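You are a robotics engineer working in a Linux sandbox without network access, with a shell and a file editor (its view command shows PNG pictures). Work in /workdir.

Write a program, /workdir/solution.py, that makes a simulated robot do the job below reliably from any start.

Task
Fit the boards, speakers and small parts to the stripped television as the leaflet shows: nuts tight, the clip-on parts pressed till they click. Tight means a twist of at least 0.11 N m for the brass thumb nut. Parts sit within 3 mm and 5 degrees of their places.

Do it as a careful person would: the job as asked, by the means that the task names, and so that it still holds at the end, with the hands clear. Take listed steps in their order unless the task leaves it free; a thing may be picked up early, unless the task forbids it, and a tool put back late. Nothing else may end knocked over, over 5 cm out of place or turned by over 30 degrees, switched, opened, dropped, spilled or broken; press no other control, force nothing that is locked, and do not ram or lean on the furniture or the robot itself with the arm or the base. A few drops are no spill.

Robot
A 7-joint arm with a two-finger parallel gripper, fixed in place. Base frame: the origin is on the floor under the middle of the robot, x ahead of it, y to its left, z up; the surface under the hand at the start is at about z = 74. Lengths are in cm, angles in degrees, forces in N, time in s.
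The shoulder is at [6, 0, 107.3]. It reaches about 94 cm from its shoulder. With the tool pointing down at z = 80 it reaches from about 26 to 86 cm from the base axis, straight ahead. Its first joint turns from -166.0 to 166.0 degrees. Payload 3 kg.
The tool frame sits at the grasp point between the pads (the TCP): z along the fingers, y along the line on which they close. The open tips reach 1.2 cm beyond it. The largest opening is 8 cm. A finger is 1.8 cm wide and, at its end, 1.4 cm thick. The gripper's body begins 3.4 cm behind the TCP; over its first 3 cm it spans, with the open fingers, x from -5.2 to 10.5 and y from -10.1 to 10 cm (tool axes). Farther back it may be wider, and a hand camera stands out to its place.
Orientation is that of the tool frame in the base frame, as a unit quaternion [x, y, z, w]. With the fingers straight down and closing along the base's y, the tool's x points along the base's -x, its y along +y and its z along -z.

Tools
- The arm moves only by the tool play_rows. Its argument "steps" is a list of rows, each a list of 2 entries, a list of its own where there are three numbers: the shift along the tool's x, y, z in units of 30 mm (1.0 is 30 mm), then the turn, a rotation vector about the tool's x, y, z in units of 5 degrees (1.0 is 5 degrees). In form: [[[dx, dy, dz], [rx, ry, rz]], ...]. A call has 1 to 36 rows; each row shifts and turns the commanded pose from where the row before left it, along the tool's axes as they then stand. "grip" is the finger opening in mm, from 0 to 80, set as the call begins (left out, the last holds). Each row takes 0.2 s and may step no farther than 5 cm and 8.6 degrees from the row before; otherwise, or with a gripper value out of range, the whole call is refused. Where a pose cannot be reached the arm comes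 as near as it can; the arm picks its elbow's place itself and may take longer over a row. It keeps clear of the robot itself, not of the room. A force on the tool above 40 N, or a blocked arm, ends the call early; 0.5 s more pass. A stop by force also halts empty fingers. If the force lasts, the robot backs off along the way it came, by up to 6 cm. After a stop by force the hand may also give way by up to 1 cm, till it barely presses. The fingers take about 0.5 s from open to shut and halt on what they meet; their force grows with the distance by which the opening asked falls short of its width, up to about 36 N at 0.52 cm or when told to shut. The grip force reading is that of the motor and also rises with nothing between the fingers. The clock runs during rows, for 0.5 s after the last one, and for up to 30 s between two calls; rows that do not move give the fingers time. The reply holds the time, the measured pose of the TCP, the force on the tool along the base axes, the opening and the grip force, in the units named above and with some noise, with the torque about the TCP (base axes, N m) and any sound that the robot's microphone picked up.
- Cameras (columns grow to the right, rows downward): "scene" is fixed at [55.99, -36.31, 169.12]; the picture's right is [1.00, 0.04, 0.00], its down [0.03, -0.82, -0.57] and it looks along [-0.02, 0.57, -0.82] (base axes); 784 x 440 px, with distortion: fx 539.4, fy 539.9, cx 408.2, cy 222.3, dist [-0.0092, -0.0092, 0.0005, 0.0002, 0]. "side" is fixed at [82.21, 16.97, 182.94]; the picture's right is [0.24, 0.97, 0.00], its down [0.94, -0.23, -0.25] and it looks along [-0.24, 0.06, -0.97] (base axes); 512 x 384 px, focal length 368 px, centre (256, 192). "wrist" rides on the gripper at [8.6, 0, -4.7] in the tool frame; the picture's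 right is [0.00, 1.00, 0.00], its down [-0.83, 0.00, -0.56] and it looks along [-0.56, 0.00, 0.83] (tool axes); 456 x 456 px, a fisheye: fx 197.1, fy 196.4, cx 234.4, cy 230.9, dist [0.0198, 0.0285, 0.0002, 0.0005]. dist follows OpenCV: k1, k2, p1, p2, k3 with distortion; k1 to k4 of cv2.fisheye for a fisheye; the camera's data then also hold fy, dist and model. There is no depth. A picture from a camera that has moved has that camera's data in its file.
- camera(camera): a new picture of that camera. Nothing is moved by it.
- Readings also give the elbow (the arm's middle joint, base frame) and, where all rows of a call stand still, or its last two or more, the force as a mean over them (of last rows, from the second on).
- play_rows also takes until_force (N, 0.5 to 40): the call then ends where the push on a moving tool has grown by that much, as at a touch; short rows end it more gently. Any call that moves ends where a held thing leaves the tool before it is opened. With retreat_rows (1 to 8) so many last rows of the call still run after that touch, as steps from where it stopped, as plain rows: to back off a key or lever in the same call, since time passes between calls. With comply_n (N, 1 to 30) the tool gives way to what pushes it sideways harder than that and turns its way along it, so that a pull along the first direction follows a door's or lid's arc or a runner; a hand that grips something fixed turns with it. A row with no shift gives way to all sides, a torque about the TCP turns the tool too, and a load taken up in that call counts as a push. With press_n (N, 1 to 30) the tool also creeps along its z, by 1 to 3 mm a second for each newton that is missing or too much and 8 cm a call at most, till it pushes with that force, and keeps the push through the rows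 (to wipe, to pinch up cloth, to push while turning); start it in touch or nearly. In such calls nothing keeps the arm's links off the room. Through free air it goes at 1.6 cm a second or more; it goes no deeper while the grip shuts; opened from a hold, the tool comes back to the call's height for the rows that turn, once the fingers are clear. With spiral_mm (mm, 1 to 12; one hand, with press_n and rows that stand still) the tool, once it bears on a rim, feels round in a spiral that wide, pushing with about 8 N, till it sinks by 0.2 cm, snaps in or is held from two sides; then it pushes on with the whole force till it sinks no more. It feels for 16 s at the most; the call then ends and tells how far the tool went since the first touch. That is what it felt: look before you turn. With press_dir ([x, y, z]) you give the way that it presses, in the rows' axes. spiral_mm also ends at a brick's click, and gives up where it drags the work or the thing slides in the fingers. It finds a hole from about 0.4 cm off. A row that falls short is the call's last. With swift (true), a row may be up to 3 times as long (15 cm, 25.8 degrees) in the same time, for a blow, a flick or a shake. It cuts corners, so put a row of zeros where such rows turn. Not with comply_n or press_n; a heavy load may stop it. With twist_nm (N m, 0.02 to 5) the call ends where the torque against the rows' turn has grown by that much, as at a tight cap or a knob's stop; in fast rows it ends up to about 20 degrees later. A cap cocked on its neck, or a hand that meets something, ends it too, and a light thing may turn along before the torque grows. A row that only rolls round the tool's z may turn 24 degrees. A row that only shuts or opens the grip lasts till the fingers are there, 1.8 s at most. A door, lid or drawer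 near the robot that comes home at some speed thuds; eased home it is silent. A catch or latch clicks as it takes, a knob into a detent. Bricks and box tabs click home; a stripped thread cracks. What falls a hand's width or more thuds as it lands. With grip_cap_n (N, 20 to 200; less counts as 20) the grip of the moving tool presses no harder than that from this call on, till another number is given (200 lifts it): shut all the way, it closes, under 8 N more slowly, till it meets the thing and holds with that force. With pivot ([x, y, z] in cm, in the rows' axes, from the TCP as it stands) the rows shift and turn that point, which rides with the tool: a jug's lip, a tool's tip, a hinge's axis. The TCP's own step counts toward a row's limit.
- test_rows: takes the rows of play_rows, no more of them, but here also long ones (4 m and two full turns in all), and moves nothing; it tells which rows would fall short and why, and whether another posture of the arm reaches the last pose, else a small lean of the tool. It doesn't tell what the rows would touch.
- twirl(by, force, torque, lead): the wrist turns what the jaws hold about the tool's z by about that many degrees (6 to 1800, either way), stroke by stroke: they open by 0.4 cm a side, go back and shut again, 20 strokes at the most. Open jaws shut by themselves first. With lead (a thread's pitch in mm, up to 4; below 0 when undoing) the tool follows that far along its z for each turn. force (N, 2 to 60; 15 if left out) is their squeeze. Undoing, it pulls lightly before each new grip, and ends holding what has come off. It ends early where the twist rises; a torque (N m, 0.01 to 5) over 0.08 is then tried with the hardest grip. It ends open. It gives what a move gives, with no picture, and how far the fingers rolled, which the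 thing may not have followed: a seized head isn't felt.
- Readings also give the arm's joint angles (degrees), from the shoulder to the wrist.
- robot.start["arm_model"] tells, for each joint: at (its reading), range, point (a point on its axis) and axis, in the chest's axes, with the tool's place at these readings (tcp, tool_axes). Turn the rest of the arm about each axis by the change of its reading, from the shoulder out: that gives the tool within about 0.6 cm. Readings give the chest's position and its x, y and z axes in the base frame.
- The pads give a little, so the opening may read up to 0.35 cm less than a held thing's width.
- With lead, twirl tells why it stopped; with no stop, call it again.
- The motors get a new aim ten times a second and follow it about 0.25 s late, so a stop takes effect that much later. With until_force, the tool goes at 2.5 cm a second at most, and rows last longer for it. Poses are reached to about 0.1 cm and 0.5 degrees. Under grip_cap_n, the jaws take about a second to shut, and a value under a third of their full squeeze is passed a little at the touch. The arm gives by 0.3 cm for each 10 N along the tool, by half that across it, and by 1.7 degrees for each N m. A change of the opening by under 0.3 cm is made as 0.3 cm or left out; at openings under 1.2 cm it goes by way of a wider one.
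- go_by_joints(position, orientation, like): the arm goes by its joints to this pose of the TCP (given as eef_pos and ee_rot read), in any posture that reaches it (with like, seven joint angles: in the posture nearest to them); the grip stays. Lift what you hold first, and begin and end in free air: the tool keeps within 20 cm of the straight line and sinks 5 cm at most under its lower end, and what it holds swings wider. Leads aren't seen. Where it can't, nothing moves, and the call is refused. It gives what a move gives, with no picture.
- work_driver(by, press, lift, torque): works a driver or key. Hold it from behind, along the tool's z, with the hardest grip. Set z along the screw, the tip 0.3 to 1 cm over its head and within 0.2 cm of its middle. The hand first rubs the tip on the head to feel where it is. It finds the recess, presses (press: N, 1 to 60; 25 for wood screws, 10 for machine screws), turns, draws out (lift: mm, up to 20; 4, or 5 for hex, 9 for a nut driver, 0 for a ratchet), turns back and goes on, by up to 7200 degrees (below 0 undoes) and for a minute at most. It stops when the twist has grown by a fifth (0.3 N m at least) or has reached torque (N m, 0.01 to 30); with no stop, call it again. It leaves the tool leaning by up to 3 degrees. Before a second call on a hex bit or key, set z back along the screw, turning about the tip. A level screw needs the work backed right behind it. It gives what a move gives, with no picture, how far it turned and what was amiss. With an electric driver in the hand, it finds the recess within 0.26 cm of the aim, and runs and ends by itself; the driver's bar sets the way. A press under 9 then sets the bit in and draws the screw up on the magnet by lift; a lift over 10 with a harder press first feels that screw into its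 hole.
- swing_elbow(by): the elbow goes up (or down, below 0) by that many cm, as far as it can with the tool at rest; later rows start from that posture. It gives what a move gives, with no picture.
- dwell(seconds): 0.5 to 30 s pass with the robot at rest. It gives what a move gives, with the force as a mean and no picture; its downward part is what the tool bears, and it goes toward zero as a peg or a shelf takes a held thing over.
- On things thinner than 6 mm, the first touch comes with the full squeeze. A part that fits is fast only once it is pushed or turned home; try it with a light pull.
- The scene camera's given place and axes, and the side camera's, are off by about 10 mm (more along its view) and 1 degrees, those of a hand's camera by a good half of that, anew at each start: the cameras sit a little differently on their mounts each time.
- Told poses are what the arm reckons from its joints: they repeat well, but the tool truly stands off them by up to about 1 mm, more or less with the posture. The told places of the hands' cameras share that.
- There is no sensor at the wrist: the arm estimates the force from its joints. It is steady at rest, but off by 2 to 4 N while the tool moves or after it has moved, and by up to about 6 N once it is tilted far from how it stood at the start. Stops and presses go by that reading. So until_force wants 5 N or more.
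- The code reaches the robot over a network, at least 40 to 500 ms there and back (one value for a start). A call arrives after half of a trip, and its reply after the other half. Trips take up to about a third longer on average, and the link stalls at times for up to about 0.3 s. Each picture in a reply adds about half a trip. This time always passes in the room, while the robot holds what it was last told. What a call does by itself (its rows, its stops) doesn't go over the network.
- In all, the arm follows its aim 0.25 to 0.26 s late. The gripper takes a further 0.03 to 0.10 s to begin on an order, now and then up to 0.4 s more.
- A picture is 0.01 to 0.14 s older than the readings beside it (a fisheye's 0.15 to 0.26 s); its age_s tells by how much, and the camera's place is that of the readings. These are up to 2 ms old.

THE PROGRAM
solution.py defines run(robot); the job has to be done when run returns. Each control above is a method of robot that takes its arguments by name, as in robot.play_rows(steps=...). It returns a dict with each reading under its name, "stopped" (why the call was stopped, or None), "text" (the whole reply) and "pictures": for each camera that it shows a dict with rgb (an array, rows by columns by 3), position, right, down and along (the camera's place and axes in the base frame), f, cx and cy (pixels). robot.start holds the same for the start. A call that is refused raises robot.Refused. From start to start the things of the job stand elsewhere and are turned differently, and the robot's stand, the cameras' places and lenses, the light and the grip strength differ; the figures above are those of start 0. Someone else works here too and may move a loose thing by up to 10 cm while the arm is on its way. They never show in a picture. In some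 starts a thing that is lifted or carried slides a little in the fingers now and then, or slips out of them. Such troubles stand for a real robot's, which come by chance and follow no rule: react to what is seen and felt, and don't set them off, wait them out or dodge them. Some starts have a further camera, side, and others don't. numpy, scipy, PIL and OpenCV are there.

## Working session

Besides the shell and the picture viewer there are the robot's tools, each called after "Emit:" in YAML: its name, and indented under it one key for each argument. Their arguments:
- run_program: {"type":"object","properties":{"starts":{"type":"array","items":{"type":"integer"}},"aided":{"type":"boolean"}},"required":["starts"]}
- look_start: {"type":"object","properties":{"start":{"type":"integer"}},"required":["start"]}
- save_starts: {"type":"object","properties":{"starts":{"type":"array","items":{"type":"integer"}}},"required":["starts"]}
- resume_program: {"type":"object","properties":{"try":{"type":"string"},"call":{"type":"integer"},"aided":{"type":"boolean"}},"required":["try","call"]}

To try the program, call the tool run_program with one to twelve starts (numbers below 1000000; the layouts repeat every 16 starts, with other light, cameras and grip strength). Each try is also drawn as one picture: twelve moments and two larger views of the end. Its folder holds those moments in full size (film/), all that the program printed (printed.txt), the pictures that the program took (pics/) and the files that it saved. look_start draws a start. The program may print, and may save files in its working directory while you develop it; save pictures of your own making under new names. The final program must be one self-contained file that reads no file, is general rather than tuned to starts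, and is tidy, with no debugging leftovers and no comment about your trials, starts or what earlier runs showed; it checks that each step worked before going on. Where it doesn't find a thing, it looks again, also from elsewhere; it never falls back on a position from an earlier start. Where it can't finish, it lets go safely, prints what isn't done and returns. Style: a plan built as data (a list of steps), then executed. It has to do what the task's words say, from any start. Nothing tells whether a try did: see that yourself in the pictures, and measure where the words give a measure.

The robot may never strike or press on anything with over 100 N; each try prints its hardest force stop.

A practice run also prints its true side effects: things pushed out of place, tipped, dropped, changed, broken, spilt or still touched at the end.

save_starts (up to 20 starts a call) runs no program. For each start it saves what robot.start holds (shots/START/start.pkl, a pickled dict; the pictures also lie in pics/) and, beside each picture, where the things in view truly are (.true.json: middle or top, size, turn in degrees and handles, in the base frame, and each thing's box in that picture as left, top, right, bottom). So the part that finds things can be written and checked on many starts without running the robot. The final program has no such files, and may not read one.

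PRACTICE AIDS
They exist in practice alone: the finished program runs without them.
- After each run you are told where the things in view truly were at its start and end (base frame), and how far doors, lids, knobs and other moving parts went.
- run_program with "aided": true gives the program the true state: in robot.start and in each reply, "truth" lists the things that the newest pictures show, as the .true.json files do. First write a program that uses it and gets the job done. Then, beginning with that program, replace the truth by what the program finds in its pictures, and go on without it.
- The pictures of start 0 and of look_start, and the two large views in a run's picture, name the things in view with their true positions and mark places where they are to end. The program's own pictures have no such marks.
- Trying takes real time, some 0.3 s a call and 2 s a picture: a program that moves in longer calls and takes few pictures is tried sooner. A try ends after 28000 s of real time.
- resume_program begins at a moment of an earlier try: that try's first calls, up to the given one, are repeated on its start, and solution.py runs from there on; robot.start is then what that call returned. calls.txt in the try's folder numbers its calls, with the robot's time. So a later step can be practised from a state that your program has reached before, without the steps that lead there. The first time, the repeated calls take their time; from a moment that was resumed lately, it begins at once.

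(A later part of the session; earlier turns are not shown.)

View /workdir/v/end033_0.png

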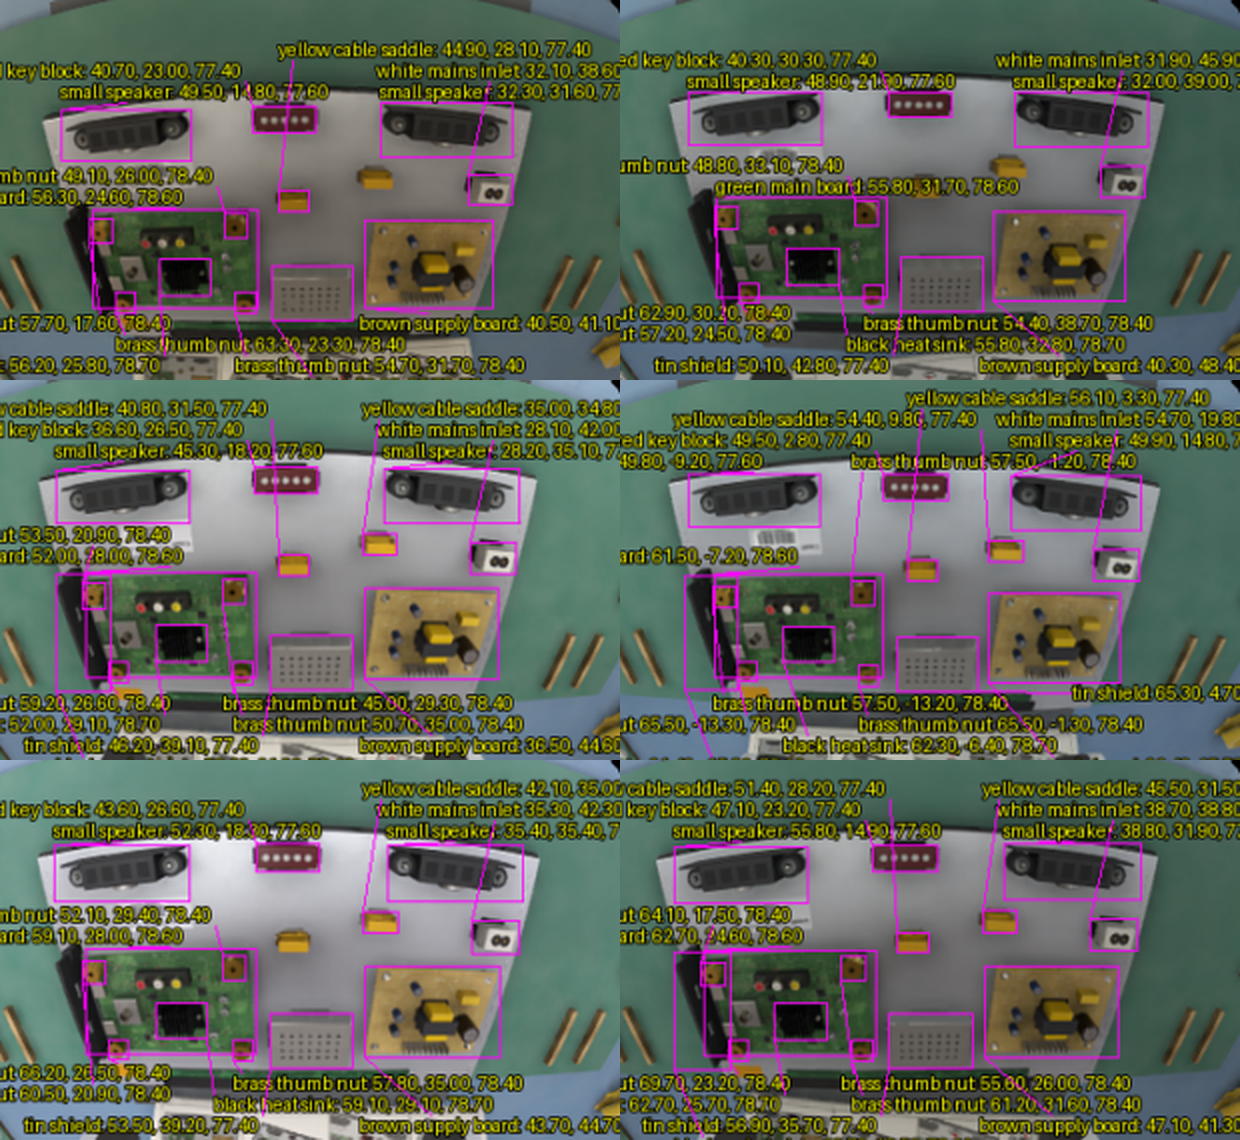

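View /workdir/v/end033_1.png

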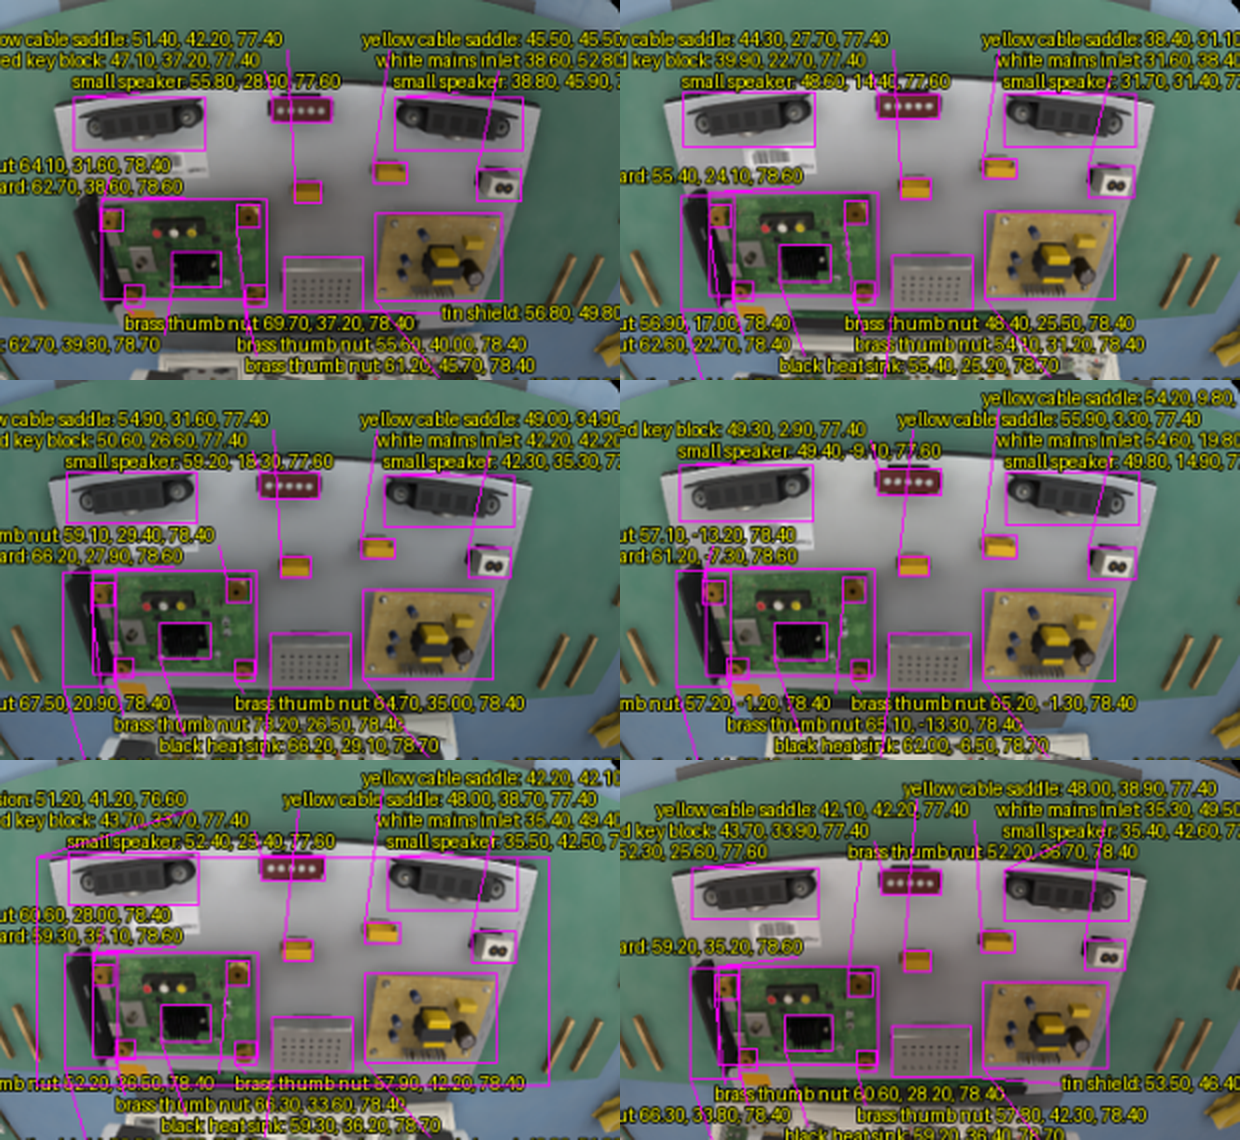

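```bash
cd /workdir; sed -n 1,420p solution.py
```

```text
"""Refit the stripped television as its leaflet shows.

The scene camera tells roughly where the television is; all else is found by fitting simple solid models
to the pictures of the wrist camera.
Lengths are in cm and poses are 4 x 4 matrices in the robot's base frame unless said otherwise.
"""
import collections
import contextlib
import functools
import itertools
import math
import re

import cv2
import numpy as np
from scipy.ndimage import distance_transform_edt
from scipy.spatial.transform import Rotation

X, Y, Z = np.eye(3)


class Trouble(Exception):
    """A step did not come off; the message says how."""


# ---------------------------------------------------------------- geometry

def unit(v):
    v = np.asarray(v, float)
    return v / (np.linalg.norm(v, axis=-1, keepdims=True) + 1e-12)


def turn(axis, degrees):
    return Rotation.from_rotvec(np.asarray(axis, float) * math.radians(degrees)).as_matrix()


def pose(place=(0, 0, 0), axes=None):
    T = np.eye(4)
    T[:3, 3] = place
    if axes is not None:
        T[:3, :3] = axes
    return T


def inverse(T):
    return pose(-T[:3, :3].T @ T[:3, 3], T[:3, :3].T)


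def apply(T, points):
    return np.asarray(points, float) @ T[:3, :3].T + T[:3, 3]


def shifted(T, by):
    return pose(T[:3, 3] + by, T[:3, :3])


def raised(T, by):
    return shifted(T, Z * by)


def twist(six):
    """The pose for a shift and a rotation vector."""
    return pose(six[:3], Rotation.from_rotvec(six[3:6]).as_matrix())


def gap(A, B):
    """Distance and angle (degrees) between two poses."""
    cosine = (np.trace(A[:3, :3].T @ B[:3, :3]) - 1) / 2
    return np.linalg.norm(A[:3, 3] - B[:3, 3]), math.degrees(math.acos(np.clip(cosine, -1, 1)))


def angle(a, b):
    return math.degrees(math.acos(np.clip(unit(a) @ unit(b), -1, 1)))


def swing(a, b):
    """The smallest rotation that takes direction a to direction b, as a rotation vector."""
    return unit(np.cross(a, b)) * math.radians(angle(a, b))


def heading(v):
    return math.degrees(math.atan2(v[1], v[0]))


def downward(yaw):
    """Axes of the tool pointing down with its x (the camera's side) along a heading."""
    return turn(Z, yaw) @ np.diag([1.0, -1.0, -1.0])


# ---------------------------------------------------------------- pictures

class View:
    """A picture of the wrist camera. `told` is its told pose, `tool` the TCP's pose then."""

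    def __init__(self, picture, tool, opening, mount):
        self.rgb = np.asarray(picture["rgb"])
        u, _, vt = np.linalg.svd(np.array([picture[k] for k in ("right", "down", "along")]).T)
        self.told = pose(apply(tool, CAMERA), u @ vt)
        self.tool, self.opening = tool, opening
        self.focal = np.array([picture["f"], picture.get("fy", picture["f"])])
        self.centre = np.array([picture["cx"], picture["cy"]])
        self.bend = [float(k) for k in picture["dist"][:4]]
        self.correct(mount)

    def correct(self, mount):
        """Apply the calibration: shift and turn of the camera, scale and shift of its picture."""
        self.T = self.told @ twist(mount)
        self.eye = self.T[:3, 3]
        self.f = self.focal * (1 + mount[6])
        self.c = self.centre + mount[7:9]
        self.bundle = None

    def stretch(self, theta):
        t2, k = theta * theta, self.bend
        return 1 + t2 * (k[0] + t2 * (k[1] + t2 * (k[2] + t2 * k[3])))

    def pixel(self, q):
        """Column and row of points that are given in the camera's frame."""
        r = np.hypot(q[..., 0], q[..., 1]) + 1e-9
        theta = np.minimum(np.arctan2(r, q[..., 2]), 1.5)
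        scale = theta * self.stretch(theta) / r
        return [q[..., k] * scale * float(self.f[k]) + float(self.c[k]) for k in (0, 1)]

    def project(self, points):
        return np.stack(self.pixel((points - self.eye) @ self.T[:3, :3]), -1)

    def shows(self, pixels):
        """Whether pixels lie well within the picture and above the hand."""
        return (np.linalg.norm(pixels - self.c, axis=-1) < 215) & (pixels[..., 1] < 295)

    def rays(self, pixels):
        m = (np.asarray(pixels, float) - self.c) / self.f
        bent = np.hypot(m[..., 0], m[..., 1]) + 1e-9
        theta = bent
        for _ in range(10):
            theta = bent / self.stretch(theta)
        q = np.concatenate([m * (np.sin(theta) / bent)[..., None], np.cos(theta)[..., None]], -1)
        return q @ self.T[:3, :3].T


class Overview:
    """A picture of a fixed camera, good for rough places only."""

    def __init__(self, picture):
        self.picture, self.rgb = picture, np.asarray(picture["rgb"])

    def project(self, points):
        told = self.picture
        q = (points - told["position"]) @ np.array([told[k] for k in ("right", "down", "along")]).T
        return q[..., :2] / np.maximum(q[..., 2:], 1) * told["f"] + (told["cx"], told["cy"])

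    def shows(self, pixels):
        return ((pixels > 0) & (pixels + 1 < self.rgb.shape[1::-1])).all(-1)


def sample(image, pixels):
    """Bilinear lookup of an image at an array of pixel positions."""
    flat = np.asarray(pixels, np.float32).reshape(-1, 2)
    count, width = len(flat), 512
    padded = np.zeros((count // width + 1, width, 2), np.float32)
    padded.reshape(-1, 2)[:count] = flat
    out = cv2.remap(image, padded, None, cv2.INTER_LINEAR)
    return out.reshape(-1, *image.shape[2:])[:count].reshape(*pixels.shape[:-1], *image.shape[2:])


def plane_grid(T, x0, x1, y0, y1, step):
    """Points of a regular grid on the xy plane of T; rows run along y."""
    xs, ys = np.meshgrid(np.arange(x0, x1, step), np.arange(y0, y1, step))
    return apply(T, np.stack([xs, ys, np.zeros_like(xs)], -1))


# ---------------------------------------------------------------- the arm

STILL = [[0, 0, 0], [0, 0, 0]]
CAMERA = np.array([8.6, 0, -4.7])   # in the tool's frame


class Linkage:
    """The arm's joints, to tell beforehand which poses it takes with its elbow up."""

    def __init__(self, start):
        model, chest = start["arm_model"], np.array(start["chest position"])
        self.readings, self.limits = np.radians(model["at"]), np.radians(model["range"])
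        self.points, self.axes = np.array(model["point"]) + chest, unit(model["axis"])
        self.tool = pose(model["tcp"] + chest, np.array(model["tool_axes"]).T)
        self.shoulder = self.points[1]

    def forward(self, joints):
        """The tool's pose, and a point on each joint's axis and its direction."""
        spins = Rotation.from_rotvec(self.axes * (joints - self.readings)[:, None]).as_matrix()
        T, points, axes = np.eye(4), np.empty((7, 3)), np.empty((7, 3))
        for k, (point, spin) in enumerate(zip(self.points, spins)):
            points[k], axes[k] = apply(T, point), T[:3, :3] @ self.axes[k]
            T = T @ pose(point - spin @ point, spin)
        return T @ self.tool, points, axes

    def solve(self, T):
        """Joint angles in degrees for a pose, or None."""
        outward = heading(T[:3, 3] - 15 * T[:3, 2] - self.shoulder)
        roll = (heading(T[:3, 0] * 2 + np.cross(T[:3, 1], -Z)) - outward - 45) % 360 + 45
        joints = np.radians([outward, 45, 0, 90, 0, 45, 180 - roll])
        for _ in range(25):
            now, points, axes = self.forward(joints)
            spin = cv2.Rodrigues(T[:3, :3] @ now[:3, :3].T)[0].ravel()
            miss = np.concatenate([(T[:3, 3] - now[:3, 3]) / 30, spin, [-joints[2]]])
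            if abs(miss).max() < 0.002:
                return np.degrees(joints)
            J = np.vstack([np.cross(axes, now[:3, 3] - points).T / 30, axes.T, np.eye(7)[2]])
            change = np.linalg.solve(J.T @ J + 1e-4 * np.eye(7), J.T @ miss)
            joints = np.clip(joints + change / max(1, 2 * abs(change).max()), *self.limits.T)
        return None

    def strain(self, T):
        """0 for an easy pose, more toward the ends of the joints' ranges, infinite out of reach."""
        joints = self.solve(T) if np.linalg.norm(T[:3, 3] - 21 * T[:3, 2] - self.shoulder) < 83 else None
        if joints is None:
            return math.inf
        spare = np.minimum(joints - np.degrees(self.limits[:, 0]), np.degrees(self.limits[:, 1]) - joints)
        near_end = max(np.max(1 - spare / (20, 8, 20, 12, 20, 25, 30)), (50 - joints[3]) / 15, 0)
        bent_aside = abs(math.sin(math.radians(joints[4]))) * max(1 - abs(joints[5]) / 50, 0)
        bent_back = max(-joints[5], 0) / 8
        return math.inf if spare[6] < 8 or abs(joints[4]) > 95 else near_end + 2 * bent_aside + bent_back


class Arm:
    """Moves the tool through poses and keeps the latest readings."""

    def __init__(self, robot):
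        self.robot = robot
        self.linkage = Linkage(robot.start)
        self.shoulder = self.linkage.shoulder
        self.mount = np.zeros(9)
        self.sounds = []
        self.read(robot.start)

    def read(self, reply):
        self.reply = reply
        self.tool = pose(reply["eef_pos"], Rotation.from_quat(reply["ee_rot"]).as_matrix())
        self.opening = reply["gripper_width"]
        self.force = np.array(reply["contact_force"])
        self.sounds += re.findall("[a-z]+", str(reply.get("heard", "")))
        return reply

    @property
    def clicked(self):
        """Whether a clip has been heard to go home, and not to come out again, since the sounds were cleared."""
        return [sound for sound in self.sounds if sound in ("snap", "pop")][-1:] == ["snap"]

    @property
    def twisted(self):
        """Whether the elbow is far aside or the wrist bent the wrong way, so that rows may run into a limit."""
        joints = self.reply["joint angles"]
        return abs(joints[2]) > 65 or abs(joints[4]) > 100 or joints[5] < -10

    def split(self, T):
        """A pose as place, lean from straight down, and roll counted from straight outward."""
        lean = swing(-Z, T[:3, 2])
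        x = Rotation.from_rotvec(-lean).apply(T[:3, 0])
        roll = (heading(x) - heading(T[:3, 3] - self.shoulder) - 45) % 360 + 45
        return np.concatenate([T[:3, 3], lean, [roll]])

    def join(self, s):
        yaw = s[6] + heading(s[:3] - self.shoulder)
        return pose(s[:3], Rotation.from_rotvec(s[3:6]).as_matrix() @ downward(yaw))

    def between(self, A, B, step, degrees, eased=False):
        """Poses along the straight way from A to B, rolling the way that joint 7 allows."""
        a, b = self.split(A), self.split(B)
        if gap(A, B)[1] < 25:
            b[6] = a[6] + (b[6] - a[6] + 180) % 360 - 180
        ends = [self.join(a + (b - a) * t) for t in np.linspace(0, 1, 5)]
        swept = 4 * max(gap(P, Q)[1] for P, Q in zip(ends, ends[1:]))
        count = max(gap(A, B)[0] / step, swept / degrees) * (1.5 if eased else 1)
        shares = np.linspace(0, 1, max(1, math.ceil(count)) + 1)[1:]
        if eased:
            shares = shares * shares * (3 - 2 * shares)
        states = a + (b - a) * shares[:, None]
        out = np.vstack([a, b, states])[:, :2] - self.shoulder[:2]
        radii = np.linalg.norm(out, axis=1)
        states[:, :2] += (unit(out) * np.maximum(min(*radii[:2], 36) - radii, 0)[:, None])[2:]
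        return [self.join(state) for state in states]

    def rows(self, poses, step, degrees, eased=False, pause=0, start=None):
        rows, last = [], self.tool if start is None else start
        for goal in poses:
            rows += [STILL] * (pause if rows else 0)
            for T in self.between(last, goal, step, degrees, eased):
                D = inverse(last) @ T
                spin = Rotation.from_matrix(D[:3, :3]).as_rotvec(degrees=True)
                rows.append([(D[:3, 3] / 3).tolist(), (spin / 5).tolist()])
                last = T
        return rows

    def play(self, rows, **options):
        """Play any number of rows; False if they were stopped."""
        for at in range(0, len(rows), 36):
            if self.read(self.robot.play_rows(steps=rows[at:at + 36], **options))["stopped"]:
                return False
        return True

    def go(self, *poses, step=4.5, degrees=8.0, eased=False, rest=0, **options):
        """Move through poses; False if the move was stopped or fell short."""
        done = self.play(self.rows(poses, step, degrees, eased, pause=1) + [STILL] * rest, **options)
        distance, off = gap(self.tool, poses[-1])
        return done and distance < 0.8 and off < 3

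    def grip(self, opening):
        return self.play([STILL] * 4, grip=round(10 * float(opening), 1))

    def press(self, force, **options):
        """Push straight down."""
        return self.play([STILL] * 10, press_n=force, press_dir=(-self.tool[2, :3]).tolist(), **options)

    def roll(self, to, pace, **options):
        """Turn the tool about its z till joint 7 reads some angle; a greater one is clockwise from behind."""
        degrees = to - self.reply["joint angles"][6]
        count = max(math.ceil(abs(degrees) / pace), 1)
        return self.play([[[0, 0, 0], [0, 0, degrees / 5 / count]]] * count, **options)

    def lift_elbow(self):
        """Bring the elbow back up if it has wandered aside."""
        joints = self.linkage.solve(self.tool)
        if joints is not None:
            sunk = self.linkage.forward(np.radians(joints))[1][3, 2] - self.reply["elbow"][2]
            if sunk > 5:
                self.read(self.robot.swing_elbow(by=sunk - 1))

    def go_by_joints(self, T):
        """Go to a pose in the arm's usual posture; whether there is one."""
        joints = self.linkage.solve(T)
        if joints is None:
            return False
        try:
            self.read(self.robot.go_by_joints(position=T[:3, 3].tolist(), like=joints.tolist(),
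                                              orientation=Rotation.from_matrix(T[:3, :3]).as_quat().tolist()))
        except self.robot.Refused:
            return False
        return True

    def look(self):
        picture = self.robot.camera(camera="wrist")["pictures"]["wrist"]
        return View(picture, self.tool.copy(), self.opening, self.mount)


# ---------------------------------------------------------------- colours

# stuff: usual colour where it faces up, spread of its log brightness and of its hue, whether it mirrors
LOOKS = {
    "mat": ((75, 110, 98), 0.22, 0.035, False), "table": ((107, 133, 156), 0.25, 0.04, False),
    "steel": ((152, 159, 165), 0.27, 0.035, False), "metal": ((135, 137, 135), 0.3, 0.04, True),
    "black": ((13, 14, 15), 0.38, 0.06, False), "charcoal": ((49, 51, 51), 0.25, 0.04, False),
    "grey": ((78, 82, 84), 0.22, 0.04, False), "white": ((185, 187, 177), 0.25, 0.04, False),
    "brass": ((172, 143, 62), 0.38, 0.06, True), "yellow": ((160, 128, 38), 0.3, 0.06, False),
    "orange": ((155, 115, 38), 0.25, 0.06, False), "red": ((78, 46, 47), 0.27, 0.05, False),
    "green": ((74, 104, 74), 0.23, 0.05, False), "blue": ((44, 72, 116), 0.23, 0.06, False),
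    "tan": ((147, 131, 85), 0.22, 0.045, False), "wood": ((125, 108, 72), 0.35, 0.06, False),
    "hole": ((35, 38, 35), 0.5, 0.12, False), "label": ((170, 177, 184), 0.4, 0.04, False),
    "paper": ((200, 198, 178), 0.35, 0.05, False), "unknown": ((90, 90, 90), 0.8, 0.3, False),
}
STUFFS = list(LOOKS)
UNKNOWN = STUFFS.index("unknown")
COLOURS, BRIGHTNESS_SPREAD, HUE_SPREAD, MIRRORS = (np.array(column) for column in zip(*LOOKS.values()))
PLAIN = ~MIRRORS & (BRIGHTNESS_SPREAD < 0.39)


def log_colour(rgb):
    return np.log(np.asarray(rgb, np.float32) + 10)


def shades(colours):
    """Log colours as brightness and as hue, which is a complex number."""
    r, g, b = np.moveaxis(colours, -1, 0)
    return (r + g + b) / 3, (r - b) * 0.707 + (2 * g - r - b) * 0.408j


def likeness(shade, usual, spread, tint):
    """Log likelihood of shades about a usual one, whose hue may be stronger or paler; a stray one gets 0."""
    strength = abs(usual[1]) + 1e-6
    off = (shade[1] - usual[1]) * (np.conj(usual[1]) + 1e-6) / strength
    along = tint + 0.2 * strength
    misfit = ((shade[0] - usual[0]) / spread) ** 2 + (off.real / along) ** 2 + (off.imag / tint) ** 2
    return np.maximum(-misfit / 2 - np.log(spread * tint * along), 0)


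def looks_like(shade, stuff, flank):
    """The likeness to stuffs that face up or, darker, aside."""
    brightness, hue = (a[stuff] for a in shades(log_colour(COLOURS)))
    spread, tint = (a.astype(np.float32)[stuff] for a in (BRIGHTNESS_SPREAD, HUE_SPREAD))
    flank = np.asarray(flank, np.float32)
    return likeness(shade, (brightness - 0.4 * flank, hue), spread + 0.08 * flank, tint + 0.025 * flank)


# ---------------------------------------------------------------- solid models

def box(stuff, xs, ys, zs):
    return stuff, np.array([xs, ys, zs], float).T, -1


def block(stuff, x, y, length, width, zs):
    return box(stuff, (x - length / 2, x + length / 2), (y - width / 2, y + width / 2), zs)


def post(stuff, x, y, diameter, zs):
    return stuff, block(stuff, x, y, diameter, diameter, zs)[1], 2


def boss(stuff, x, z, diameter, ys):
    return stuff, np.array([(x - diameter / 2, x + diameter / 2), ys, (z - diameter / 2, z + diameter / 2)]).T, 1


class Solid:
    """A union of boxes and cylinders, each of one stuff."""

    def __init__(self, pieces):
        self.stuff = np.array([STUFFS.index(p[0]) for p in pieces])
        ends = np.array([p[1] for p in pieces])
        self.mid, self.half = ends.mean(1), abs(ends[:, 1] - ends[:, 0]) / 2
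        self.axis = np.array([p[2] for p in pieces])
        self.round = (self.axis[:, None] >= 0) & (self.axis[:, None] != np.arange(3))
        self.low, self.high = (self.mid - self.half).min(0), (self.mid + self.half).max(0)
```

View /workdir/runs/033_start211/film.png

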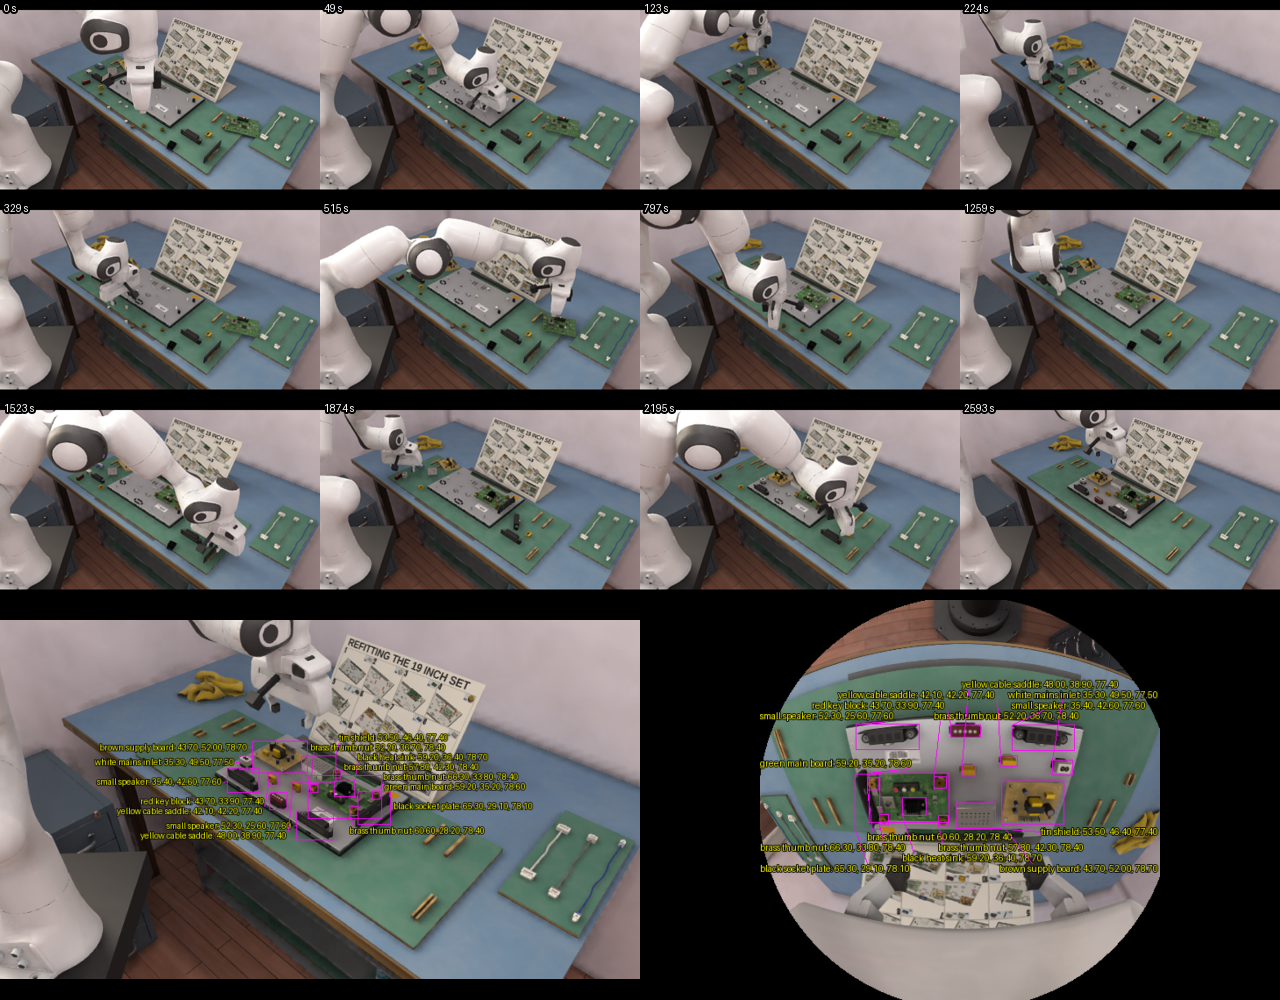

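```bash
cd /workdir; grep -n "^# ------" solution.py; sed -n 1130,1560p solution.py
```

```text
26:# ---------------------------------------------------------------- geometry
90:# ---------------------------------------------------------------- pictures
172:# ---------------------------------------------------------------- the arm
345:# ---------------------------------------------------------------- colours
393:# ---------------------------------------------------------------- solid models
541:# ---------------------------------------------------------------- fitting models to edges
642:# ---------------------------------------------------------------- the chassis and the bench
741:# ---------------------------------------------------------------- finding parts by their colours
854:# ---------------------------------------------------------------- the parts
1004:# ---------------------------------------------------------------- what is where
1198:# ---------------------------------------------------------------- the hand's bulk
1225:# ---------------------------------------------------------------- choosing a grip
1478:# ---------------------------------------------------------------- getting about and looking
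1655:# ---------------------------------------------------------------- keeping track of the parts
1745:# ---------------------------------------------------------------- taking parts up and putting them down
1919:# ---------------------------------------------------------------- fitting parts
2158:# ---------------------------------------------------------------- the plan
        grid = plane_grid(self.frame, -70, 60, -25, 32, step)
        grid[..., 2] = self.floor(grid) + min(solid.high[2] * 0.8, 1.5)
        total, weight = np.zeros((2, *grid.shape[:2]), np.float32)
        for e in evidence:
            pixels, away = e.view.project(grid), np.linalg.norm(grid - e.view.eye, axis=-1)
            seen = (away < sample(e.depth, pixels) + 0.8) * (25 / away) ** 5
            total += seen * sample(np.maximum(e.gain[kind.aspects.main].max(0), 0), pixels)
            weight += seen
        colour = total / (weight + 0.02)
        inner, outer = (cv2.GaussianBlur(colour, (0, 0), size * solid.radius / step) for size in (0.35, 1.0))
        patches = cv2.connectedComponents((inner > 0.15).astype(np.uint8))[1]
        sizes = np.bincount(patches.ravel())[patches] * (patches > 0) * (step / solid.radius) ** 2 / math.pi
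        excess = np.clip(0.06 * (sizes - 3), 0, 0.25)
        x, y, _ = np.moveaxis(apply(inverse(self.frame), grid), -1, 0)
        score, spots = (inner - outer) * (1 - 3 * excess) * (x > -55) * (y < 22), []
        for leaflet, T in self.fixed[2:]:
            local = apply(inverse(T), grid)
            score[(abs(local[..., 0]) < leaflet.high[0] + 1.5) & (local[..., 2] < 1)] = 0
        if near is not None:
            score[np.linalg.norm((grid - near)[..., :2], axis=-1) > reach] = 0
        while len(spots) < count and score.max() > 0.02:
            at = np.unravel_index(score.argmax(), score.shape)
            spots.append((grid[at], excess[at]))
            score[np.linalg.norm((grid - grid[at])[..., :2], axis=-1) < 0.5 + 0.7 * solid.radius] = 0
        return spots

    def sighting(self, kind, evidence, spot, rests):
        """The pose near a spot that best explains the colours of the views."""
        solid = kind.solid
        useful = [e for e in evidence if np.linalg.norm(e.view.project(spot) - e.view.c) < 226]
        useful = sorted(useful, key=lambda e: np.linalg.norm(e.view.eye - spot))[:4] or evidence
        found = climb(useful, *self.lay(kind, spot, rests), solid.radius, 0.3 * solid.radius, 10)
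        return Sighting(kind, *(column[0] for column in found))

    def search(self, kind, views, count, without=(), near=None, reach=0):
        """The best sightings of a kind, at different places."""
        scene = self.scene(*without)
        evidence = [Evidence(view, scene, kind) for view in views]
        spots = self.likely_spots(kind, evidence, count, near, reach)
        sightings, found = [(self.sighting(kind, evidence, spot, kind.rests), excess) for spot, excess in spots], []
        for seen, _ in sorted(sightings, key=lambda pair: pair[1] - pair[0].share):
            apart = all(np.linalg.norm(seen.centre - other.centre) > 0.8 * kind.solid.radius for other in found)
            if apart and self.vacant(kind, seen.centre):
                found.append(seen)
        return found

    def identify(self, part, views):
        """The pose that best fits some views of a part, its score, and by how much that beats any other pose."""
        kind, solid, scene = part.kind, part.kind.solid, self.scene(part)
        evidence = [Evidence(view, scene, kind) for view in views]
        spread = np.array([0.15 + 0.06 * solid.radius] * 3 + [8] * 3)
        fits = []
        for rest in kind.rests:
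            T = fit(views, solid, self.sighting(kind, evidence, part.centre, [rest]).T, scene, spread, (8, 4)).T
            middle, up = pose(apply(T, solid.centre)), T[:3, np.argmax(abs(T[2, :3]))]
            for yaw in (0, 180, 90, 270) if abs(T[2, 2]) < 0.7 else (0, 180)[:1 + (kind.folds == 1)]:
                fits.append(fit(views, solid, middle @ pose(axes=turn(up, yaw)) @ inverse(middle) @ T, scene, spread))
        poses = np.array([f.T for f in fits])
        centres = poses[:, :3, :3] @ solid.centre + poses[:, :3, 3]
        explained, covered = np.sum([e.weigh(poses[:, :3, :3], centres, 600) for e in evidence], 0)
        found, sought = np.array([(f.found, f.sought) for f in fits]).T
        lead = explained.argmax()
        scores = explained / max(covered[lead], 30) + (found - 0.15 * sought) / sought[lead] + 0.15
        best = scores.argmax()
        rivals = [score for score, T in zip(scores, poses) if kind.apart(T, poses[best])[1] > 25]
        return fits[best], scores[best], scores[best] - max(rivals, default=0)


# ---------------------------------------------------------------- the hand's bulk

TIP, FINGER_WIDTH, PAD_WIDTH = 1.2, 1.8, 1.3
FINGER_STEPS = ((1.4, TIP), (1.75, 0.6), (2.2, -0.4), (2.7, -1.3))   # thickness, and how far ahead it reaches


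def crust(xs, ys, zs, step=0.9):
    """Points over the faces of a box."""
    ticks = [np.linspace(a, b, math.ceil((b - a) / step) + 1) for a, b in (xs, ys, zs)]
    points = np.stack(np.meshgrid(*ticks), -1).reshape(-1, 3)
    return points[((points == points.min(0)) | (points == points.max(0))).any(1)]


BODY = np.vstack([crust((-2.2, 2.2), (-10.2, 10.2), (-4.5, -3.4)), crust((-5.2, 3.3), (-10.2, 10.2), (-10, -4.5), 1.2),
                  crust((3.3, 9.9), (-1.8, 1.8), (-9, -5.1)), crust((-6, 6), (-8, 8), (-28, -10), 3)])
SHUT = np.vstack([crust((-1, 1), (-thick, thick), (reach - 0.5, reach), 0.5) for thick, reach in FINGER_STEPS])


def finger_points(opening):
    return np.array([(x, side * (opening / 2 + y), z) for side in BOTH for x in (-0.9, 0, 0.9)
                     for y, z in ((0, TIP),) + FINGER_STEPS])


def bulk(opening):
    return np.vstack([BODY, finger_points(opening)])


# ---------------------------------------------------------------- choosing a grip

# degrees about the closing line; above 0 the camera is up
LEANS = (0, 12, -12, 22, -22, -28, 33, -33, -38, 41, -43, 46, 50)
# the gap beside each pad, the clearance round the fingers, and the cost of so little room
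ROOMS = ((0.6, 0.3, 0), (0.4, 0.2, 0.15), (0.25, 0.1, 0.5))
# the fingertips' way past the top edge of a part that they topple: ahead and up
TOPPLING = ((-0.6, -1.1), (0, -1.1), (1.2, -0.4), (3.2, -0.1))
# how far the tool leans to push a part along, and which way; and how far under the part's top its tips reach
PUSH_LEANS = [*itertools.product((0, 15, 28, 36, 43), [0]), *itertools.product((12, 24), (-90, -45, 45, 90))]
CATCH = 0.9
ALONG = np.linspace(0, 1, 25)[:, None, None]

Grip = collections.namedtuple("Grip", "pinch G opening cost")   # G: the tool's pose in the part's frame
Way = collections.namedtuple("Way", "start grip goal cost")     # the part's pose before and after


def settle_fingers(pinch, axes, scene):
    """The best grip with given axes of the tool that keeps the fingers off a scene, all in the part's frame."""
    T = pose(pinch.mid, axes)
    xs, ys = np.arange(-3, 3.01, 0.1), np.arange(0.06, 3.7, 0.1)
    grid = np.stack(np.meshgrid(xs, np.concatenate([ys, -ys]), [0]), -1)[:, :, 0]
    grid[..., 1] += np.sign(grid[..., 1]) * pinch.width / 2
    eye = apply(T, -1e4 * Z)
    depth = cast_scene(scene, eye, unit(apply(T, grid) - eye).reshape(-1, 3))[0]
    depth = depth.reshape(2, len(ys), len(xs)).min(0) - 1e4
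    across, _, ahead = (pinch.face @ axes).T
    best = None
    for spare, clear, price in ROOMS:
        spare = min(spare, (8 - pinch.width) / 2)
        fronts = np.max([np.where(ys < thick + spare + clear, reach, -9) for thick, reach in FINGER_STEPS], 0)
        free = np.minimum(depth - fronts[:, None], 9).min(0)
        half = round((FINGER_WIDTH / 2 + clear) / 0.1)
        deepest = np.lib.stride_tricks.sliding_window_view(free, 2 * half + 1).min(1) - clear / 2 - 0.07
        x = xs[half:-half, None] + np.zeros(8)
        z = np.minimum(deepest[:, None], ahead.min() + 0.9) - np.arange(8) * 0.15
        abreast = abs(across - x[..., None]) < PAD_WIDTH / 2
        on_pad = abreast & (abs(ahead - z[..., None] - 0.3) < 0.9)
        share = on_pad.mean(-1) * pinch.area / min(pinch.area, 1.2) * (abreast.mean(-1) * np.ptp(across) > 0.35)
        cost = 2 * (1 - np.minimum(share, 0.8)) ** 2 - 0.1 * share + 0.15 * abs(x) + 0.03 * z + price + pinch.cost
        at = np.unravel_index(cost.argmin(), cost.shape)
        if share[at] > 0.2 and (best is None or cost[at] < best.cost):
            best = Grip(pinch, T @ pose((x[at], 0, z[at])), pinch.width + 2 * spare, cost[at])
    return best


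def approaches(part):
    """Each way to come at a part from above: its pose, the pinch, the tool's axes in its frame, and the lean."""
    for T in part.kind.twins(part.T):
        for pinch, side in itertools.product(part.kind.pinches, BOTH):
            closing = side * pinch.axis
            if abs(T[2, :3] @ closing) < 0.6 and (side > 0 or part.kind.folds or abs(T[2, 2]) < 0.9):
                down = -T[2, :3] * (pinch.axis == 0)
                down = np.sign(down) * (abs(down) == abs(down).max())
                for lean in LEANS:
                    yield T, pinch, np.array([np.cross(closing, down), closing, down]).T @ turn(Y, lean), lean


FLOOR = Solid([block("mat", 0, 0, 40, 40, (-1, 0))])


def turns_left(axes):
    """About how many quarter turns it takes to stand a part with these axes upright."""
    up = axes[2]
    return 2.5 * max(-up[2], 0) + 1.3 * abs(up[0]) + abs(up[1])


def on_floor(kind, axes):
    return pose(-Z * (kind.skin @ axes[2]).min(), axes)


def tippings(part):
    """Each way to take a part and put it on a floor, with or without a quarter turn made by leaning the hand."""
    kind, options = part.kind, []
    for (T, pinch, axes, lean), quarter in itertools.product(approaches(part), (0, 90, -90)):
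        rest = downward(0) @ turn(Y, lean + quarter) @ axes.T
        if any(np.allclose(abs(rest[2]), abs(r[2]), atol=0.1) for r in kind.rests):
            for reached in LEANS if quarter or lean < -35 else [lean]:
                short = abs(lean + quarter - reached)
                goal = on_floor(kind, downward(0) @ turn(Y, reached) @ axes.T)
                cost = 3 * turns_left(rest) + short / 25 + (abs(lean) + abs(reached)) / 200
                drops = () if short > 25 else (0, 0.5) if quarter else (0,)
                options += [(cost + drop, T, pinch, axes, raised(goal, drop)) for drop in drops]
    return options


def next_picks(part):
    """Rough poses of the tool for tipping a part further once it is let go; none if it will stand upright."""
    up = part.T[:3, abs(part.T[2, :3]).argmax()]
    rest = on_floor(part.kind, Rotation.from_rotvec(swing(up * np.sign(up[2]), Z)).as_matrix() @ part.T[:3, :3])
    rest = shifted(rest, -apply(rest, part.kind.solid.centre) * (1, 1, 0))
    options = tippings(Part(part.kind, rest)) if rest[2, 2] < 0.9 else []
    lowest = min((cost + pinch.cost for cost, _, pinch, _, _ in options), default=0)
    tools = [T @ pose(pinch.mid, axes) for cost, T, pinch, axes, _ in options if cost + pinch.cost < lowest + 0.05]
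    return [raised(T, max(1.5 - T[2, 3], 0)) for T in tools[::len(tools) // 6 + 1]]


class Planner:
    """Chooses how to take a part and where it goes, within the arm's reach and clear of everything."""

    def __init__(self, world, linkage, part):
        self.world, self.linkage, self.part = world, linkage, part
        self.scene, self.relief = world.scene(part), world.relief(part)
        self.known = {}

    def strain(self, T):
        """The cost of bringing the tool to a pose along its z, and of lifting it from there."""
        if self.relief.clearance(apply(T, BODY)) < 0.3:
            return math.inf
        failed = sum(distance < 2 and degrees < 20 for distance, degrees in (gap(T, P) for P in self.part.failures))
        return max(self.linkage.strain(P) for P in (T, T @ pose(-3 * Z), raised(T, 3))) + 3 * failed

    def rough_strain(self, T):
        key = T.round(2).tobytes()
            self.known[key] = self.linkage.strain(T @ pose(-1.6 * Z))

    def best(self, options, round_goal, strain_at_goal):
        """The cheapest of some (cost, pose of the part, pinch, axes of the tool, goal) whose fingers have room."""
        found, lowest = None, math.inf
        bounds = [cost + pinch.cost + self.rough_strain(T @ pose(pinch.mid, axes))
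                  + (self.rough_strain(goal @ pose(pinch.mid, axes)) if round_goal is self.scene else 0)
                  for cost, T, pinch, axes, goal in options]
        for tried, k in enumerate(np.argsort(bounds)):
            if bounds[k] + 0.15 >= lowest or (found and tried > 300):
                break
            cost, T, pinch, axes, goal = options[k]
            scene = [(solid, inverse(T) @ P) for solid, P in self.scene + [(self.part.kind.solid, T)]]
            grip = settle_fingers(pinch, axes, scene + [(solid, inverse(goal) @ P) for solid, P in round_goal])
            if grip and cost + grip.cost < lowest:
                cost += grip.cost + self.strain(T @ grip.G) + strain_at_goal(goal @ grip.G)
                if cost < lowest:
                    found, lowest = Way(T, grip, goal, cost), cost
        return found

    def to_seat(self, seat, steepest):
        """The way that takes the part to its seat in one go, with the tool no more aslant there than `steepest`."""
        kind, options = self.part.kind, []
        goals = kind.twins(seat)[::1 if kind.folds else 3]
        for T, pinch, axes, _ in approaches(self.part):
            slant = angle(axes[:, 2], -Z)
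            if slant <= steepest:
                options += [(slant / 12 + gap(T, goal)[1] / 600, T, pinch, axes, goal) for goal in goals]
        return self.best(options, self.scene, self.strain)

    def to_floor(self, options):
        return self.best(options, [(FLOOR, pose())], lambda T: 0 if apply(T, BODY)[:, 2].min() > 0.5 else math.inf)

    def to_bench(self, near):
        """The way that sets the part down on an open piece of the mat, as much more upright as one go can make it."""
        options = tippings(self.part)
        for _ in range(3):
            way = self.to_floor(options)
            if not way:
                break
            goal = self.free_place(way.goal, way.grip.G, near)
            if goal is not None:
                return way._replace(goal=goal)
            options = [option for option in options if not np.allclose(option[-1][2], way.goal[2], atol=0.01)]
        return None

    def to_topple(self):
        """The tool's poses for pushing a lying part over onto its foot with the fingers' sides, and their opening."""
        part = self.part
        skin, way = apply(part.T, part.kind.skin), unit(-part.T[:3, 2] * (1, 1, 0))
        edge = part.centre * (1, 1, 0) + way * ((skin - part.centre) @ way).min() + Z * skin[:, 2].max()
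        opening = max(np.ptp(skin @ np.cross(way, Z)) - 5, 0)
        deepest = 0.25 - np.ptp(skin[:, 2])
        arc = [edge + way * (ahead - FINGER_WIDTH / 2) + Z * (TIP + max(up, deepest)) for ahead, up in TOPPLING]
        swept = np.vstack([skin + way * ahead + 0.2 * Z for ahead in (0, 2, 4)])
        paths = [[pose(place, downward(heading(way) + yaw)) for place in arc] for yaw in (0, 180)]
        path = min(paths, key=lambda path: sum(map(self.strain, path)))
        fingers = np.vstack([apply(T, finger_points(opening)) for T in path])
        clear = self.relief.clearance(np.vstack([swept, fingers])) > 0
        if abs(part.T[2, 2]) < 0.2 and clear and max(map(self.strain, path)) < 1:
            return path, opening
        return None

    def behind(self, axes, shift, aside):
        """The cost and the pose of the shut fingers, with given axes, behind the part's top for a push by `shift`."""
        part, relief, ahead = self.part, self.relief, unit(shift)
        skin, fingers = apply(part.T, part.kind.skin), SHUT @ axes.T
        level = skin[:, 2].max() - CATCH
        crown, tips = skin[skin[:, 2] > level], fingers[fingers[:, 2] < fingers[:, 2].min() + CATCH]
        crown = crown[np.linalg.norm(crown - min(crown, key=lambda p: math.dist(p[:2], part.centre[:2])), axis=1) < 2.8]
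        place = (crown.mean(0) - tips.mean(0)) * (1, 1, 0) + (level - tips[:, 2].min()) * Z
        place += ahead * ((crown @ ahead).min() - ((tips + place) @ ahead).max() - 0.4) + aside * np.cross(Z, ahead)
        swept = fingers + place + ALONG * shift
        rise = max((relief.heights[relief.cells(swept)] + 0.2 - swept[..., 2]).max(),
                   0.31 - relief.clearance(BODY @ axes.T + place + ALONG[::4] * shift).min(), 0)
        T = pose(place + rise * Z, axes)
        if rise > CATCH - 0.35 or part.kind.solid.distance(apply(inverse(part.T) @ T, SHUT)).min() < 0.15:
            return math.inf, T
        askew = abs(aside) + abs(ahead @ axes[:, 1]) + angle(axes[:, 2], -Z) / 40
        return rise + askew + max(self.strain(T), self.strain(shifted(T, shift))), T

    def to_push(self):
        """A pose of the shut fingers behind the part, and the shift that brings it to where it can be taken."""
        part, relief, shoulder = self.part, self.relief, self.linkage.shoulder
        skin, outward = apply(part.T, part.kind.skin), heading(part.centre - shoulder)
        foot = skin[:, 2].min()
        lowest = min(foot, self.world.frame[2, 3] + MAT_TOP)
        room = distance_transform_edt((relief.heights > lowest - 0.3) & (relief.heights < foot + 0.3)) * relief.STEP
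        tools = [turn(turn(Z, outward + toward) @ Y, -lean) @ downward(outward + roll)
                 for lean, toward in PUSH_LEANS for roll in range(90, 361, 15)]

        def drawback(shift):
            end = part.centre + shift
            return max(np.linalg.norm((end - shoulder)[:2]) - 62, 0) / 3 - min(room[relief.cells(end)], 8)

        fallback = None
        for shift in sorted((turn(Z, yaw) @ X * far for yaw in range(0, 360, 15) for far in (4, 7, 10)), key=drawback):
            swept = skin + 0.8 * unit(shift) + ALONG * shift
            clear = (relief.heights[relief.cells(swept)] < swept[..., 2] + 0.3).all()
            if clear and room[relief.cells(part.centre + shift)] > 1:
                choices = (self.behind(axes, shift, aside) for axes in tools for aside in (0, -0.8, 0.8))
                cost, T = min(choices, key=lambda pair: pair[0])
                if cost < math.inf:
                    if self.to_floor(tippings(Part(part.kind, shifted(part.T, shift)))):
                        return T, shift
                    if not fallback and drawback(shift) < drawback(0 * shift):
                        fallback = T, shift
        return fallback

    def free_place(self, lying, G, near):
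        """A pose like `lying` on the open mat or on rails, where the tool can leave the part and take it again."""
        relief, kind, mat = self.relief, self.part.kind, self.world.frame[2, 3] + MAT_TOP
        lying = shifted(lying, -apply(lying, kind.solid.centre) * (1, 1, 0))
        room = distance_transform_edt(abs(relief.heights - mat) < 0.1)[::6, ::6] * relief.STEP
        spots = relief.grid[::6, ::6] * (1, 1, 0) + mat * Z
        open_enough = room > min(kind.solid.radius + 1, 6)
        spots, room = spots[open_enough], room[open_enough]
        if kind.solid.radius > 6:
            spots, room = np.vstack([spots, apply(self.world.frame, ON_RAILS)]), np.append(room, [9] * len(ON_RAILS))
        out = np.linalg.norm((spots - self.linkage.shoulder)[:, :2], axis=-1)
        costs = (np.linalg.norm(spots - near, axis=-1) / 25 + abs(out - 52) / 12
                 + np.maximum(kind.solid.radius + 3 - room, 0))
        next_tools = next_picks(Part(kind, lying))
        found, lowest = None, math.inf
        for cost, spot in sorted(zip(costs, spots), key=lambda pair: pair[0]):
            for yaw in range(0, 360, 20) if cost + 0.1 < lowest else ():
                there = pose(spot, turn(Z, yaw))
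                T = there @ lying
                if relief.clearance(np.vstack([apply(T @ G, finger_points(4)), apply(T, kind.skin) + 0.2 * Z])) > 0.05:
                    total = cost + self.strain(T @ G)
                    if total < lowest:
                        total += min((self.strain(there @ tool) for tool in next_tools), default=0)
                    if total < lowest:
                        found, lowest = T, total
        return found


# ---------------------------------------------------------------- getting about and looking

REST = 6   # still rows after which the arm is steady enough for a picture


class Scout:
    """Takes the hand about the bench, clear of what is on it, and finds things."""

    def __init__(self, robot):
        self.arm = Arm(robot)
        self.home, self.world = self.arm.tool, None
        self.held = self.in_hand = None

    @property
    def clutter(self):
        """The height up to which a part may stand where none is known."""
        return self.world.frame[2, 3] + MAT_TOP + 1.8

    def in_front(self, T):
        """A pose, drawn back from the leaflet to the front half of the bench."""
        frame = self.world.frame
        return shifted(T, frame[:3, 1] * min(-4 - apply(inverse(frame), T[:3, 3])[1], 0))

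    def untwist(self, goal):
        """Go up into free air, and there bring the joints to their usual posture for the lean and roll of a goal."""
        arm = self.arm
        high = raised(arm.tool, max(self.world.frame[2, 3] + 18 - arm.tool[2, 3], 0))
        arm.go(high, self.in_front(high), eased=True)
        if gap(arm.tool, self.in_front(high))[0] < 3:
            if not arm.go_by_joints(arm.join(np.concatenate([arm.tool[:3, 3], arm.split(goal)[3:]]))):
                arm.go_by_joints(arm.tool)

    def travel(self, goal, rest=REST, **options):
        """Go to a pose, high enough over everything on the way."""
        arm = self.arm
        relief = self.world.relief(self.held)
        points = bulk(max(arm.opening, options.get("grip", 0) / 10))
        if self.held:
            points = np.vstack([points, apply(self.in_hand, self.held.kind.skin)])

        def needs(*poses):
            """For the poses along a way, their heights and the heights that they need."""
            way = [T for A, B in zip(poses, poses[1:]) for T in arm.between(A, B, 1.2, 7)]
            heights = np.array([T[2, 3] for T in way])
            return heights, heights + 1.2 - [relief.clearance(apply(T, points), self.clutter) for T in way]

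        for failed in range(3):
            if failed == 2 or arm.twisted:
                self.untwist(goal)
            start = arm.tool
            front = self.in_front(start), self.in_front(goal)
            heights, needed = needs(start, goal)
            way = [start, goal]
            if (needed > heights).any():
                height, detour = needed.max(), needs(start, *front, goal)[1].max()
                if detour < height - 4:
                    way, height = [start, *front, goal], detour
                way = [raised(T, max(height - T[2, 3], 0)) for T in way] + [goal]
            way = [T for before, T in zip([start] + way, way) if max(gap(before, T)) > 0.01] or [goal]
            pace = dict(step=4.5, degrees=8) if self.held else dict(step=9, degrees=20, swift=True)
            if arm.go(*way, eased=True, rest=rest, **pace, **options):
                return arm.lift_elbow()
            if arm.reply["stopped"]:
                break
        raise Trouble(f"the arm did not get where it was sent ({arm.reply['stopped'] or 'out of reach'})")

    def vantage(self, spot, distance, earlier=(), slants=(45, 33)):
        """A tool pose from which the camera sees a spot, from as new a side as may be."""
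        arm, relief, points = self.arm, self.world.relief(self.held), bulk(8)
        outward = heading(spot - arm.shoulder)
        choices = []
        stances = itertools.product(range(90, 361, 30), (*slants, 15, 0, -12), (0, 20, -20), (0, 1.5, 3, 6))
        for roll, slant, lean, more in stances:
            axes = downward(outward + roll)
            side = turn(axes[:, 1], -slant) @ Z
            axes = turn(turn(Z, outward) @ Y, -lean) @ axes
            T = pose(spot + side * (distance + more) - axes @ CAMERA, axes)
            if angle(-side, axes @ (-0.56, 0, 0.83)) < 48:
                novelty = min([angle(side, view.eye - spot) for view in earlier] + [70])
                cost = abs(arm.split(T)[6] - arm.split(arm.tool)[6]) / 25 + abs(lean) / 2 + 3 * more - novelty
                choices.append((cost + 12 * (slant not in slants), len(choices), T))
        for _, _, T in sorted(choices):
            if relief.clearance(apply(T, points), self.clutter) > 1.2 and arm.linkage.strain(T) < 0.7:
```

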